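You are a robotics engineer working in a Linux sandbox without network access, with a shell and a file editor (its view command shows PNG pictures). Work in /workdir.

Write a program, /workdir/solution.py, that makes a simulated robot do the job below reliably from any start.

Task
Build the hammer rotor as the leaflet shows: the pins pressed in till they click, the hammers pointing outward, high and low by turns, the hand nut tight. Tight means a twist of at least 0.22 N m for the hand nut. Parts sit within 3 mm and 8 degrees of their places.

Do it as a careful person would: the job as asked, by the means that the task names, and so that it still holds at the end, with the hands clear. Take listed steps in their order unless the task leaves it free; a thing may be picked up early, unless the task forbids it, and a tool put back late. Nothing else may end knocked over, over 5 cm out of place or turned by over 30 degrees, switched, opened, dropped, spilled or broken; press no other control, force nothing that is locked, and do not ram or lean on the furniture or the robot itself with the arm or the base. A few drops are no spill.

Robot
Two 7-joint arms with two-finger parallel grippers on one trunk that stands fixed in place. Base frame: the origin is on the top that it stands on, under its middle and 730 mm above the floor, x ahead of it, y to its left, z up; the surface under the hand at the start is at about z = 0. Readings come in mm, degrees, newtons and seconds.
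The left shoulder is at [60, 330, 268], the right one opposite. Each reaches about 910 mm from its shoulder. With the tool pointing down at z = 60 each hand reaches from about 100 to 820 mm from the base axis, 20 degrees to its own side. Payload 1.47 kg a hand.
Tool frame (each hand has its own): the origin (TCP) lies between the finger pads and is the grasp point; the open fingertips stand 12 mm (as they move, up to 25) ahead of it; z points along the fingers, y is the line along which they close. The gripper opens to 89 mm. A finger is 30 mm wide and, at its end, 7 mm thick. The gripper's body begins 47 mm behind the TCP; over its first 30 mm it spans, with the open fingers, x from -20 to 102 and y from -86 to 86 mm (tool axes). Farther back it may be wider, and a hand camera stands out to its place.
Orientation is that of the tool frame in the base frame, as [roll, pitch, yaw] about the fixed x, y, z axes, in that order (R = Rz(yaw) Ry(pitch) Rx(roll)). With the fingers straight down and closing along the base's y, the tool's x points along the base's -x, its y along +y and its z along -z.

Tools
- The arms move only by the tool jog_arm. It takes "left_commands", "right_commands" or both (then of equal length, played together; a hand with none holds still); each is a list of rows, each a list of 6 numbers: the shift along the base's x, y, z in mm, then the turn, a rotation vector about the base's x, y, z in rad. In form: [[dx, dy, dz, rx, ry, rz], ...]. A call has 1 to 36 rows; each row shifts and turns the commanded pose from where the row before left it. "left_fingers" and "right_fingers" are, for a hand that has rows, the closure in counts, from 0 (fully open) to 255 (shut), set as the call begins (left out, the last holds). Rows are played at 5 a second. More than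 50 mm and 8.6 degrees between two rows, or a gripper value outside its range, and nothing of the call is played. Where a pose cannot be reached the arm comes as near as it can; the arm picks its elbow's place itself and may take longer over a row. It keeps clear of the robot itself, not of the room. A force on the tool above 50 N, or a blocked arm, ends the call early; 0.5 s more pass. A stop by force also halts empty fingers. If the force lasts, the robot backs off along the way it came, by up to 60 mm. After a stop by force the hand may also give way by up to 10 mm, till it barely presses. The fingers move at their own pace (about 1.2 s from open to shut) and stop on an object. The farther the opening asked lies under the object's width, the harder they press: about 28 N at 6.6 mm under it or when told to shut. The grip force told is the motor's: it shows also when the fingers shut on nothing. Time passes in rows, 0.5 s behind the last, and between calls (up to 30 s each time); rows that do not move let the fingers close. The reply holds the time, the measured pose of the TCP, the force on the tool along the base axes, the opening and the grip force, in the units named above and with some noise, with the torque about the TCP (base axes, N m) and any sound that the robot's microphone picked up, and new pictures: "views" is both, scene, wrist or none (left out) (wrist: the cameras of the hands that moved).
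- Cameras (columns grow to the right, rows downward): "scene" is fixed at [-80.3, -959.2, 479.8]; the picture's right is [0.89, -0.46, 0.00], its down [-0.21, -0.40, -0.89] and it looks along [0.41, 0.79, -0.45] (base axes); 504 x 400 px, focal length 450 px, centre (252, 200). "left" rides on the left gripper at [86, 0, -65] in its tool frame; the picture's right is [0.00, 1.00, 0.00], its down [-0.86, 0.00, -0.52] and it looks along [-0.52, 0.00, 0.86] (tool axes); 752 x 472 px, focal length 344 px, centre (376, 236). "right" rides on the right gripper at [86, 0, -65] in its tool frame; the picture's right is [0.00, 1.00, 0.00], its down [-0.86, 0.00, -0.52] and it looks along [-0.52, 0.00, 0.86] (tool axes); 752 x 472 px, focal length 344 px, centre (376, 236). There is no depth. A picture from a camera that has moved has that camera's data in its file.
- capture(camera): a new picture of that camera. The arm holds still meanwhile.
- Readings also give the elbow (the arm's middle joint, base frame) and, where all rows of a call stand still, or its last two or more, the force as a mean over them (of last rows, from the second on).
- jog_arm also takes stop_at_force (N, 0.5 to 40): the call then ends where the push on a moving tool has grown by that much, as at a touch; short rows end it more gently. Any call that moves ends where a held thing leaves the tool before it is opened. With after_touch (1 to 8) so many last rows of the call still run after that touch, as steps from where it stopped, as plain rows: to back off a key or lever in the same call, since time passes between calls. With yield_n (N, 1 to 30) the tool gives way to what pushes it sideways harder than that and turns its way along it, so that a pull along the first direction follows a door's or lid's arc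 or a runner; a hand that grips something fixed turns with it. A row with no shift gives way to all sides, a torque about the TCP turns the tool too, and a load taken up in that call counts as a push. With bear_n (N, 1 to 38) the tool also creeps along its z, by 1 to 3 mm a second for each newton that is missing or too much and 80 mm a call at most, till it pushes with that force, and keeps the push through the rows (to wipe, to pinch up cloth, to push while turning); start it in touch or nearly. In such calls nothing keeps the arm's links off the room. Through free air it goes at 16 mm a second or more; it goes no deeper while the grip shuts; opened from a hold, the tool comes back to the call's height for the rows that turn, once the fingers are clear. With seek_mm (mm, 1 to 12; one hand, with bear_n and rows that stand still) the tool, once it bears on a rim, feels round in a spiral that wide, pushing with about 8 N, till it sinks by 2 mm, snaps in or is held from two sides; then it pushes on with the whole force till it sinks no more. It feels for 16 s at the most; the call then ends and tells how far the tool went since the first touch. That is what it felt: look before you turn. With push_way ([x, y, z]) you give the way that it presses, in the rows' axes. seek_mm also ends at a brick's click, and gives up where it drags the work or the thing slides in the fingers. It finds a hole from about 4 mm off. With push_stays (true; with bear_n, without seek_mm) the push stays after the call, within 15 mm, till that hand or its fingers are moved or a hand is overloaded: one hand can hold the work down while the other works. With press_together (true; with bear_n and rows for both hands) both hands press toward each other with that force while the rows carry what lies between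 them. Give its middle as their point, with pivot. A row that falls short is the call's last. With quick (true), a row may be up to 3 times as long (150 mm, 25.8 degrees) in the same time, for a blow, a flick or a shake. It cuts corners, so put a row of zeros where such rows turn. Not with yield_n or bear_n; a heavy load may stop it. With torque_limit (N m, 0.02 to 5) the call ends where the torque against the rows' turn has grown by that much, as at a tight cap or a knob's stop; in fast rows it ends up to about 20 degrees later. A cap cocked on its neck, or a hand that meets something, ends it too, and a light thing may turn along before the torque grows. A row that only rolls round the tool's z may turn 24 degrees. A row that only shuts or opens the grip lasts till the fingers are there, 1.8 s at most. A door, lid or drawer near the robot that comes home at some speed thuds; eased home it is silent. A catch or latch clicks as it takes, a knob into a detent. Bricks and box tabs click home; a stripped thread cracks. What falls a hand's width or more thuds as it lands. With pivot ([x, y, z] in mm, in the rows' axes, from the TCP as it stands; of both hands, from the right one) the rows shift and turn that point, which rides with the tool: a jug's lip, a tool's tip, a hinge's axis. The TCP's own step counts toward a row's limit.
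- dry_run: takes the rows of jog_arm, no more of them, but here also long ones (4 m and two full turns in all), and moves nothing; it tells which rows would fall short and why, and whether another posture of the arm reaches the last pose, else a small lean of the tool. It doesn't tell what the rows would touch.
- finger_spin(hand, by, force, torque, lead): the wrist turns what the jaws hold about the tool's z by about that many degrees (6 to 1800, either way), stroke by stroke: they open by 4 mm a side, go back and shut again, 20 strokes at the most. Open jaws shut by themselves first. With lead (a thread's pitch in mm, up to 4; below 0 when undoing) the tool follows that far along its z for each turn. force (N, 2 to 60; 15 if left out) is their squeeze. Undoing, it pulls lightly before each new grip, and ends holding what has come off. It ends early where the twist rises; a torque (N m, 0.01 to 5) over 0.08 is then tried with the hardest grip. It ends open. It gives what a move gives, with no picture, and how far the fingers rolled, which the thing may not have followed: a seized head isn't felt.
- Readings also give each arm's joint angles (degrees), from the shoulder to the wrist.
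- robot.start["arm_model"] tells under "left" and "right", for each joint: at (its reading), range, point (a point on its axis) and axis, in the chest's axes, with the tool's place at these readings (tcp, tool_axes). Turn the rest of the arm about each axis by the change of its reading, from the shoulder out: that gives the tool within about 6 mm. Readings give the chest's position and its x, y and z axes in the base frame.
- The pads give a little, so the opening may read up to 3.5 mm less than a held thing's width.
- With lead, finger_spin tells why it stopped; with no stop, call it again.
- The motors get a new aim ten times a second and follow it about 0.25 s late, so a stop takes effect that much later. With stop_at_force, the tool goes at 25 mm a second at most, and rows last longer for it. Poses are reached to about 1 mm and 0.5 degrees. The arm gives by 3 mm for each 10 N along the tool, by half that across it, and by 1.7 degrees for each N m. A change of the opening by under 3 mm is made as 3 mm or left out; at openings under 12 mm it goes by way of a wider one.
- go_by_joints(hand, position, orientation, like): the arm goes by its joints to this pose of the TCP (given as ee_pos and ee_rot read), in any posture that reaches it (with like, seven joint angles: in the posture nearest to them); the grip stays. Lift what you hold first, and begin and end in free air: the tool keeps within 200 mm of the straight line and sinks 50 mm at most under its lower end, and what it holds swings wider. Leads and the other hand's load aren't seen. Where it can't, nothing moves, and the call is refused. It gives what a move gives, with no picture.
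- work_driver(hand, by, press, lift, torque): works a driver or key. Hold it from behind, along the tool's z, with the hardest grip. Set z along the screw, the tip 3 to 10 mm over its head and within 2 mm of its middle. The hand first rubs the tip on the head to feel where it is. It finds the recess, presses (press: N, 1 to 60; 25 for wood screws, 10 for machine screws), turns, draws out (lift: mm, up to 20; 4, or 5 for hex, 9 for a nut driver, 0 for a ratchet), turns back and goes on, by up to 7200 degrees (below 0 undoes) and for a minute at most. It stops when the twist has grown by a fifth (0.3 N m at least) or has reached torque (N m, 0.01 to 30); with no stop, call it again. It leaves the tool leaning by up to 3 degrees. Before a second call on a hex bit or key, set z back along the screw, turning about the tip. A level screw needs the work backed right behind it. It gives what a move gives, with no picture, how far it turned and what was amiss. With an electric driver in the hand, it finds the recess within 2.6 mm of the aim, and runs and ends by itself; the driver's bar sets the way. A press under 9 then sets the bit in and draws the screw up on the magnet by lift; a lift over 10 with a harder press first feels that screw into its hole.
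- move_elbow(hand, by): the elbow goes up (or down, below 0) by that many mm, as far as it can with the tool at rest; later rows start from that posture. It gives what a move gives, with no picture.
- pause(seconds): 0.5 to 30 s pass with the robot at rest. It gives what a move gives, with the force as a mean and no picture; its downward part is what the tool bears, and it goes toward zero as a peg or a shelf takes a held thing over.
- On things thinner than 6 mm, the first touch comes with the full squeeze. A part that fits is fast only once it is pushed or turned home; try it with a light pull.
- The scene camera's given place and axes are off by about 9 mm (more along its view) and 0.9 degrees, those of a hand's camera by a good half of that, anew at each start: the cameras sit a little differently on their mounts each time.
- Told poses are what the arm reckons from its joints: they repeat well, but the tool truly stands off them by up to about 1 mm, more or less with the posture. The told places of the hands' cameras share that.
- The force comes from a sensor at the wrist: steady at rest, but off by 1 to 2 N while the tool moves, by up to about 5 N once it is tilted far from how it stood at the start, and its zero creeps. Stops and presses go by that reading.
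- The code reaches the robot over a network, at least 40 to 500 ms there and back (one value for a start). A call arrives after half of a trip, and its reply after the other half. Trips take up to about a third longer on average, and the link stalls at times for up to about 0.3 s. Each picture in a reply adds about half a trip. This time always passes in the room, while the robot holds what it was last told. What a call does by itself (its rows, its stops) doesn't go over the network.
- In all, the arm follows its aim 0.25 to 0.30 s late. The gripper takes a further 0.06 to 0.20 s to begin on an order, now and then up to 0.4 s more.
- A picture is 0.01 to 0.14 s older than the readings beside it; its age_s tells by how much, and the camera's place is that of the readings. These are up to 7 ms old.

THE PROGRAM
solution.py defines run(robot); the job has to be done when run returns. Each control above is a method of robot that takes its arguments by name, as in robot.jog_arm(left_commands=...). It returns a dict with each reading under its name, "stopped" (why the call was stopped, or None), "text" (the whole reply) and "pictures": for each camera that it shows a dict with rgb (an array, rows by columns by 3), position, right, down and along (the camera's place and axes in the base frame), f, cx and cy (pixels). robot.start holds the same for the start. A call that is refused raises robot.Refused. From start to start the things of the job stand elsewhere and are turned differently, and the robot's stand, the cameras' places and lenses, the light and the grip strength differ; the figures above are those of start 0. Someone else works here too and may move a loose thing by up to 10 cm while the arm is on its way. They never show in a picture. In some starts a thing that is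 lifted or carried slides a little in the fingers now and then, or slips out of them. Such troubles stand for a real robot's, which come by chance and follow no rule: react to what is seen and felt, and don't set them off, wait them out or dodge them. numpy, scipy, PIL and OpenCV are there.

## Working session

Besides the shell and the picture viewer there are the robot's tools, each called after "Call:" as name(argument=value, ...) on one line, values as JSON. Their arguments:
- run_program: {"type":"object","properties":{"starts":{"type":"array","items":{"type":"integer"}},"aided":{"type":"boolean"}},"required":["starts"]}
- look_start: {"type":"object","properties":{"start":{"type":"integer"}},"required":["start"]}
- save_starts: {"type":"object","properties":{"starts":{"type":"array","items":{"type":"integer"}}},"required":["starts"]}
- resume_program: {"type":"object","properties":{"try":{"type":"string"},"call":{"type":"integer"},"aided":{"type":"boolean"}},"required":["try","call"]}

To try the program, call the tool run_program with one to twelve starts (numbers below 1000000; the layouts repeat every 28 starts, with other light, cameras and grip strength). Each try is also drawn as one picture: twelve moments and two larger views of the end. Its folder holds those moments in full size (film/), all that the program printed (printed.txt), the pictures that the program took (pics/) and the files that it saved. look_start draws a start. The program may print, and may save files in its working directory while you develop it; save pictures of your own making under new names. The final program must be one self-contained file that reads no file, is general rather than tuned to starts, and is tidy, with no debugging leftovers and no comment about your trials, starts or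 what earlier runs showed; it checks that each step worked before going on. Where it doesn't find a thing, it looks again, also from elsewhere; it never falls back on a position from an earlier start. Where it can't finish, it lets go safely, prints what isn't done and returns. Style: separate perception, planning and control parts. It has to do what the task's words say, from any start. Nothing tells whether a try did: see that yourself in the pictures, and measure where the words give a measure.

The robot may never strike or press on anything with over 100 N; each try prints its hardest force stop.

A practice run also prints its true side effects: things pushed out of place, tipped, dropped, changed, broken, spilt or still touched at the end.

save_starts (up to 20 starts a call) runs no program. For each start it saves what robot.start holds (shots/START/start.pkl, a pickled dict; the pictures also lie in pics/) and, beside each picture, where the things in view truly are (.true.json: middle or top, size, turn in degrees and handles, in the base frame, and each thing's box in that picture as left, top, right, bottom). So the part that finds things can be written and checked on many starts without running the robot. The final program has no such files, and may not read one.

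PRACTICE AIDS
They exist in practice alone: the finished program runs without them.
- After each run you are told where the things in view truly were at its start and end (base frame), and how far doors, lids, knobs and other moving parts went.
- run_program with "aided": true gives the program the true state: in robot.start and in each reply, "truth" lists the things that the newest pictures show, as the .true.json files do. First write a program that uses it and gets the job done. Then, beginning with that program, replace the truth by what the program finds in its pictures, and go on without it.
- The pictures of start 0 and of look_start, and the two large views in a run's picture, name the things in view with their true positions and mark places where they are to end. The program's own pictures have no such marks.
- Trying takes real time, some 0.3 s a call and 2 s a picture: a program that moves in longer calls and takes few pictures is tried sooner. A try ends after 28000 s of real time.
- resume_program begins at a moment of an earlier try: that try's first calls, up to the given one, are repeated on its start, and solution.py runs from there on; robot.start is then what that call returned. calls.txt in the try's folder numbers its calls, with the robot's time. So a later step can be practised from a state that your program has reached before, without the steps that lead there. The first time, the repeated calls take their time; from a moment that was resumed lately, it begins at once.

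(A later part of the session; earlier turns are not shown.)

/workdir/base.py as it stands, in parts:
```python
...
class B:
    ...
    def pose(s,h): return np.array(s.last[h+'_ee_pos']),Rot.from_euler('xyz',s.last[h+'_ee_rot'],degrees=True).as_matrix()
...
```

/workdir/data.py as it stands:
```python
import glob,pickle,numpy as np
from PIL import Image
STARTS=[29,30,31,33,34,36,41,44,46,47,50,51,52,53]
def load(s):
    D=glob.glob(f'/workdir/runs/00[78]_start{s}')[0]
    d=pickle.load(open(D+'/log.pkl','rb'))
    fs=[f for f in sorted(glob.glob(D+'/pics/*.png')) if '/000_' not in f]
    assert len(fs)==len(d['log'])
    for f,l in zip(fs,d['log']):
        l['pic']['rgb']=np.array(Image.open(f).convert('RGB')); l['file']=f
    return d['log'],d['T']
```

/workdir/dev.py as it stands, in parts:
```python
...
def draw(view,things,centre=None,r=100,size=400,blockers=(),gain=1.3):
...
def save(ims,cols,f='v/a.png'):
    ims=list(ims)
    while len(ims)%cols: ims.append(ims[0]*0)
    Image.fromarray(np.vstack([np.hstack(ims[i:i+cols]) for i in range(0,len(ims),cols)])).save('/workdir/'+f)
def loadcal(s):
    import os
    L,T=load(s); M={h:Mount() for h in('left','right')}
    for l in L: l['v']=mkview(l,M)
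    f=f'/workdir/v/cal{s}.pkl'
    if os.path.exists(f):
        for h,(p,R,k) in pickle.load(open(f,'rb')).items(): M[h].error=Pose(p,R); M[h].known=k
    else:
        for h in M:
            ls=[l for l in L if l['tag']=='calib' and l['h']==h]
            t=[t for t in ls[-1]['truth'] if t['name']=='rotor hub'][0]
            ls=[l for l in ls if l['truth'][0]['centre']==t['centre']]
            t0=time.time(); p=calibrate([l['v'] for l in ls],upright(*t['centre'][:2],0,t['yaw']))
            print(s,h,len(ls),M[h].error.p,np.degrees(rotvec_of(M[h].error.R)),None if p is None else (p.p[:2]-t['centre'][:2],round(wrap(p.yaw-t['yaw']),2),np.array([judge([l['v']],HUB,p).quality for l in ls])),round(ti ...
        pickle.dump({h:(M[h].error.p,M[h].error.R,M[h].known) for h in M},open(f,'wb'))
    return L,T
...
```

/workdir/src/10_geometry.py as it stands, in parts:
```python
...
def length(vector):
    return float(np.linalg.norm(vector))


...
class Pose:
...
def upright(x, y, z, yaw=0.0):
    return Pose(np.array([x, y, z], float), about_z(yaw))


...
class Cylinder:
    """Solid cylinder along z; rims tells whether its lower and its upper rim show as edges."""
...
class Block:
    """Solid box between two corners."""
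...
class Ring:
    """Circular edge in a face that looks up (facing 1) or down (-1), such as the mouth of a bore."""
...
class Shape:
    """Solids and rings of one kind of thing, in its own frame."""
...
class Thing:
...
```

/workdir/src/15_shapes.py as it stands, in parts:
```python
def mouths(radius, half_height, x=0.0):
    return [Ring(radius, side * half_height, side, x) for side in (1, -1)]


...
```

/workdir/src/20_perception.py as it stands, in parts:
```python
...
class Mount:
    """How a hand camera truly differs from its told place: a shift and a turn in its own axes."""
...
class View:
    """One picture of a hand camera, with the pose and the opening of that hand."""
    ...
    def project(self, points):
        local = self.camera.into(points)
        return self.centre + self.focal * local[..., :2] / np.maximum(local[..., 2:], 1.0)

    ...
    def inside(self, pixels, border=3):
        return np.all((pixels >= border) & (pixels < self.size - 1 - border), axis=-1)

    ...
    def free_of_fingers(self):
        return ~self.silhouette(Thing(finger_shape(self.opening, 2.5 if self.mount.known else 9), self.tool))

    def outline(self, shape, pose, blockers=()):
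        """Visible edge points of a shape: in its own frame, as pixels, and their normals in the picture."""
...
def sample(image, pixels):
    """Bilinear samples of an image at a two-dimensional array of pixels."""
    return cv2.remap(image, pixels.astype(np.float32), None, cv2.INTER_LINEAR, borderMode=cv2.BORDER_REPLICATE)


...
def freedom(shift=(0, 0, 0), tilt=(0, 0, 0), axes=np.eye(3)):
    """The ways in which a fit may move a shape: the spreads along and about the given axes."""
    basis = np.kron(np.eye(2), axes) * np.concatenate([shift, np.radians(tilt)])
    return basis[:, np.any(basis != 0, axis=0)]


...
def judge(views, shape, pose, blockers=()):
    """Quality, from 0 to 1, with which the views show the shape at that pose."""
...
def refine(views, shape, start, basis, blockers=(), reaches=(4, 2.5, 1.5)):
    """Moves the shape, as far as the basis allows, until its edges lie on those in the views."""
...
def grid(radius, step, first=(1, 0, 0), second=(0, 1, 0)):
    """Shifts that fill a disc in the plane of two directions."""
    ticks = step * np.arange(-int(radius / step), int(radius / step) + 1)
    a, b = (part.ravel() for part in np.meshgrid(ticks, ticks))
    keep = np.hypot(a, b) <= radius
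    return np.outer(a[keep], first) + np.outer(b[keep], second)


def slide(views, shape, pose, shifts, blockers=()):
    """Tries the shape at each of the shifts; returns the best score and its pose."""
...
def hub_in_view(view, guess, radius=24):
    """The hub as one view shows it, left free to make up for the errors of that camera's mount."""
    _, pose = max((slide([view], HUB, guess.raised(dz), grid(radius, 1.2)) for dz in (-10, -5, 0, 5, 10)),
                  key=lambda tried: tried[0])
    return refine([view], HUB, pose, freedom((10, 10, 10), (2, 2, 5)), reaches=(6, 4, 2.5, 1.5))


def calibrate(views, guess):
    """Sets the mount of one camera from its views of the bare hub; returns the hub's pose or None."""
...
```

```bash
cd /workdir; python3 - <<'E'
s=open('dev.py').read()
s=s.replace("""            t0=time.time(); p=""","""            g=upright(*t['centre'][:2],0,t['yaw'])
            ls+=[l for l in L if l['tag']=='survey' and l['h']==h and l['truth'][0]['centre']==t['centre'] and len(l['v'].outline(HUB,g)[0])>220 and hub_in_view(l['v'],g).quality>.6]
            t0=time.time(); p=""")
s=s.replace("            print(s,h,len(ls)","            if p is None: print(s,h,len(ls)")
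open('dev.py','w').write(s)
E
rm v/cal*.pkl; cat > t3.py <<'E'
from dev import *
mk={'hammer pin':(lambda r,c,t:Shape('',[Cylinder(r,-19,35-c,rims=(False,True))],[Ring(t,35)]),[5,1.7,3.4]),
'socket':(lambda r,h,i:Shape('',[Cylinder(5,-19,33.3,rims=(False,True)),Cylinder(r,-35,h-43)],[Ring(3.4,35),Ring(i,h-43)]),[10.5,24,6.5]),
'long spacer':(lambda r,i,h:Shape('',[Cylinder(r,-15,h)],[Ring(i,h)]),[9.8,5.7,15]),
'short spacer':(lambda r,i,h:Shape('',[Cylinder(r,-5,h)],[Ring(i,h)]),[9.8,5.7,5]),
'mill hammer':(lambda a,b,r,x:Shape('',[Block((-a,-b,-4),(a,b,4))],mouths(r,4,x)+mouths(r,4,-x)),[29,11,6.2,18]),
'rotor disc':(lambda t,b,c,h:Shape('',[Cylinder(55,-12,t),Cylinder(b,t,12)],[Ring(c,12)]+[Ring(h,t,1,x,y) for x,y,_ in HOLES]),[-2,17,6,7]),
'rotor washer':(lambda r,i:Shape('',[Cylinder(r,-2,2)],[Ring(i,2)]),[17,6]),
'hand nut':(lambda r,i,z:Shape('',[Cylinder(r,z,8)],[Ring(i,8)]),[21,5.5,-5])}
S={k:[] for k in mk}
for s in STARTS:
    L,T=loadcal(s)
    for l in L:
        if l['tag'] in mk and len(S[l['tag']])<12:
            v=l['v']; t=min((t for t in T if t['name']==l['tag']),key=lambda t:length(v.tool.p[:2]-t['centre'][:2]))
            if t['tilt']==0:
                S[l['tag']].append((v,upright(*t['centre'],t['yaw'])))
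S['socket']=S['hammer pin']
M={'right':Mount()}
for l in pickle.load(open('runs/005_start0/log.pkl','rb')):
    if l['h']=='right': l['v']=View(l['pic'],M['right'],Pose(np.array(l['pos']),Rotation.from_euler('xyz',l['rot'],degrees=True).as_matrix()),89); S.setdefault('_'+l['tag'],[]).append(l['v'])
print(calibrate(S['_hub'],upright(386,-169,0,-69)).p)
S['hand nut']=[(v,upright(494,-531,16)) for v in S['_nut']]
ims=[]
for k,(f,d) in mk.items():
    d=np.array(d,float)
    for it in range(3):
        fits=[refine([v],f(*d),slide([v],f(*d),p,grid(2,.5))[1],freedom((3,3,0),(0,0,2 if k in('mill hammer','rotor disc') else 0))) for v,p in S[k]]
        for i in range(len(d)):
            c=[d+np.eye(len(d))[i]*e for e in np.arange(-5,6)*(.4,.2,.1)[it]]
            d=max(c,key=lambda d:sum(judge([v],f(*d),ft.pose).quality for (v,p),ft in zip(S[k],fits)))
    e=np.array([v.tool.R.T@(ft.pose.p-p.p) for (v,p),ft in zip(S[k],fits)])
    print(k,d,'q',np.percentile([ft.quality for ft in fits],[0,50]),'err',e.mean(0)[:2],e.std(0)[:2])
    ims.append(draw(S[k][1][0],[Thing(f(*d),fits[1].pose)],fits[1].pose.p,110 if 'disc' in k else 65,360))
save(ims,4)
E
time python3 t3.py
```

```text
[ 385.75 -169.53    0.  ]
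hammer pin [4.9 2.4 3.3] q [0.58 0.68] err [-0.09 -0.17] [0.23 0.24]
socket [10.5 23.4  6.1] q [0.54 0.66] err [ 0.05 -0.15] [0.18 0.23]
long spacer [ 9.7  5.4 14.4] q [0.71 0.87] err [0.03 0.05] [0.28 0.26]
short spacer [9.8 5.4 4.3] q [0.83 0.84] err [ 0.13 -0.07] [0.3  0.25]
mill hammer [28.9 11.   5.8 17.9] q [0.59 0.71] err [ 0.18 -0.19] [0.59 0.43]
rotor disc [-1.8 17.6  5.5  6.7] q [0.63 0.71] err [0.37 0.16] [0.28 0.58]
rotor washer [16.7  5.6] q [0.59 0.73] err [ 0.56 -0.19] [0.48 0.56]
hand nut [19.9  5.1 -2.7] q [0.66 0.81] err [-0.16 -0.67] [0.42 0.18]
real	1m23.627s
user	1m28.138s
sys	0m2.413s
```

View /workdir/v/a.png

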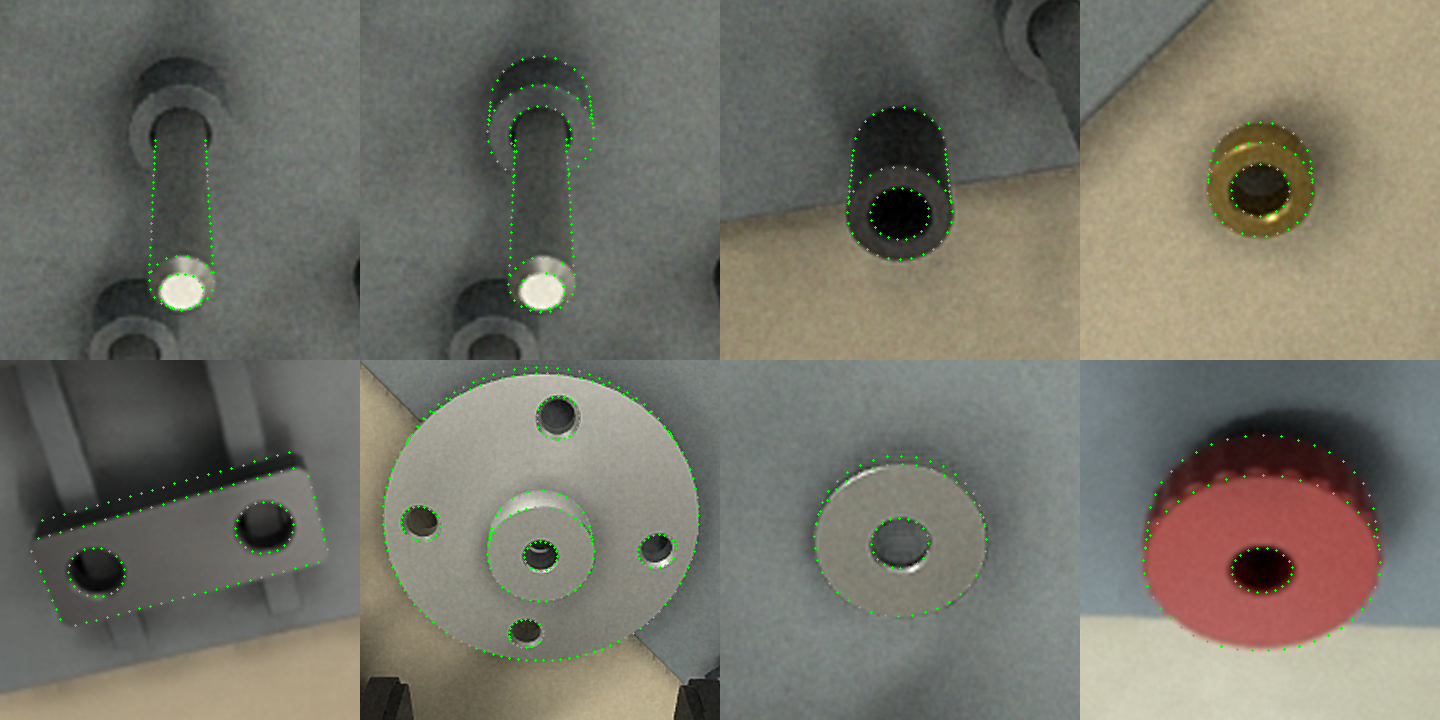

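```bash
cd /workdir
cat > t4.py <<'E'
from dev import *
import warnings; warnings.simplefilter('ignore')
xs=np.arange(-60,960,2.);ys=np.arange(-800,800,2.)
ims=[]
for s in (30,34,47,53):
    L,T=loadcal(s)
    P=np.stack([*np.meshgrid(xs,ys,indexing='ij'),np.full((len(xs),len(ys)),8.)],-1)
    St=[]
    for l in L:
        if l['tag']!='survey': continue
        v=l['v']; free=v.free_of_fingers()
        lg=np.log(cv2.GaussianBlur(v.rgb.astype(np.float32),(0,0),1.0)+4); r,g,b=cv2.split(lg); c=cv2.merge([(r+g+b)/3,r-b,g-(r+b)/2])
        f=c[free&(c[...,0]>4)]; lo,hi=np.percentile(f[:,1],[70,90]); ref=np.median(f[(f[:,1]>lo)&(f[:,1]<hi)],0)
        px=v.project(P); o=sample(c-ref,px); ok=v.inside(px)&(sample(free.astype(np.float32),px)>.99); o[~ok]=np.nan; St.append(o)
    m=np.nanmedian(St,0)
    mask=cv2.morphologyEx((m[...,1]<-.25).astype('uint8'),cv2.MORPH_OPEN,np.ones((9,9)))
    for c in cv2.findContours(mask,cv2.RETR_EXTERNAL,cv2.CHAIN_APPROX_NONE)[0]:
        if 8000<cv2.contourArea(c)<30000: (a,b),(w,h),an=cv2.minAreaRect(c); print(s,round(b*2-60),round(a*2-800),round(w*2),round(h*2),round(an),m[int(b),int(a)])
    m=np.nan_to_num(m)
    ims.append(np.clip(np.stack([128+m[...,1]*250,160+m[...,0]*110,128-m[...,2]*400],-1),0,255).astype('uint8')[::-1,::-1])
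save(ims,2)
E
time python3 t4.py
```

```text
30 366 200 292 232 90 [-0.31 -0.27 -0.03]
30 370 -409 295 236 86 [-0.17 -0.27 -0.03]
34 366 449 234 292 0 [-0.33 -0.27 -0.03]
34 347 -158 234 295 8 [-0.23 -0.27 -0.03]
47 323 -353 293 235 89 [-0.2  -0.28 -0.02]
47 315 250 294 232 90 [-0.28 -0.27 -0.03]
53 751 -21 194 290 90 [-0.17 -0.27 -0.03]
53 222 24 235 295 85 [-0.27 -0.28 -0.03]
real	0m21.087s
user	0m20.162s
sys	0m1.383s
```

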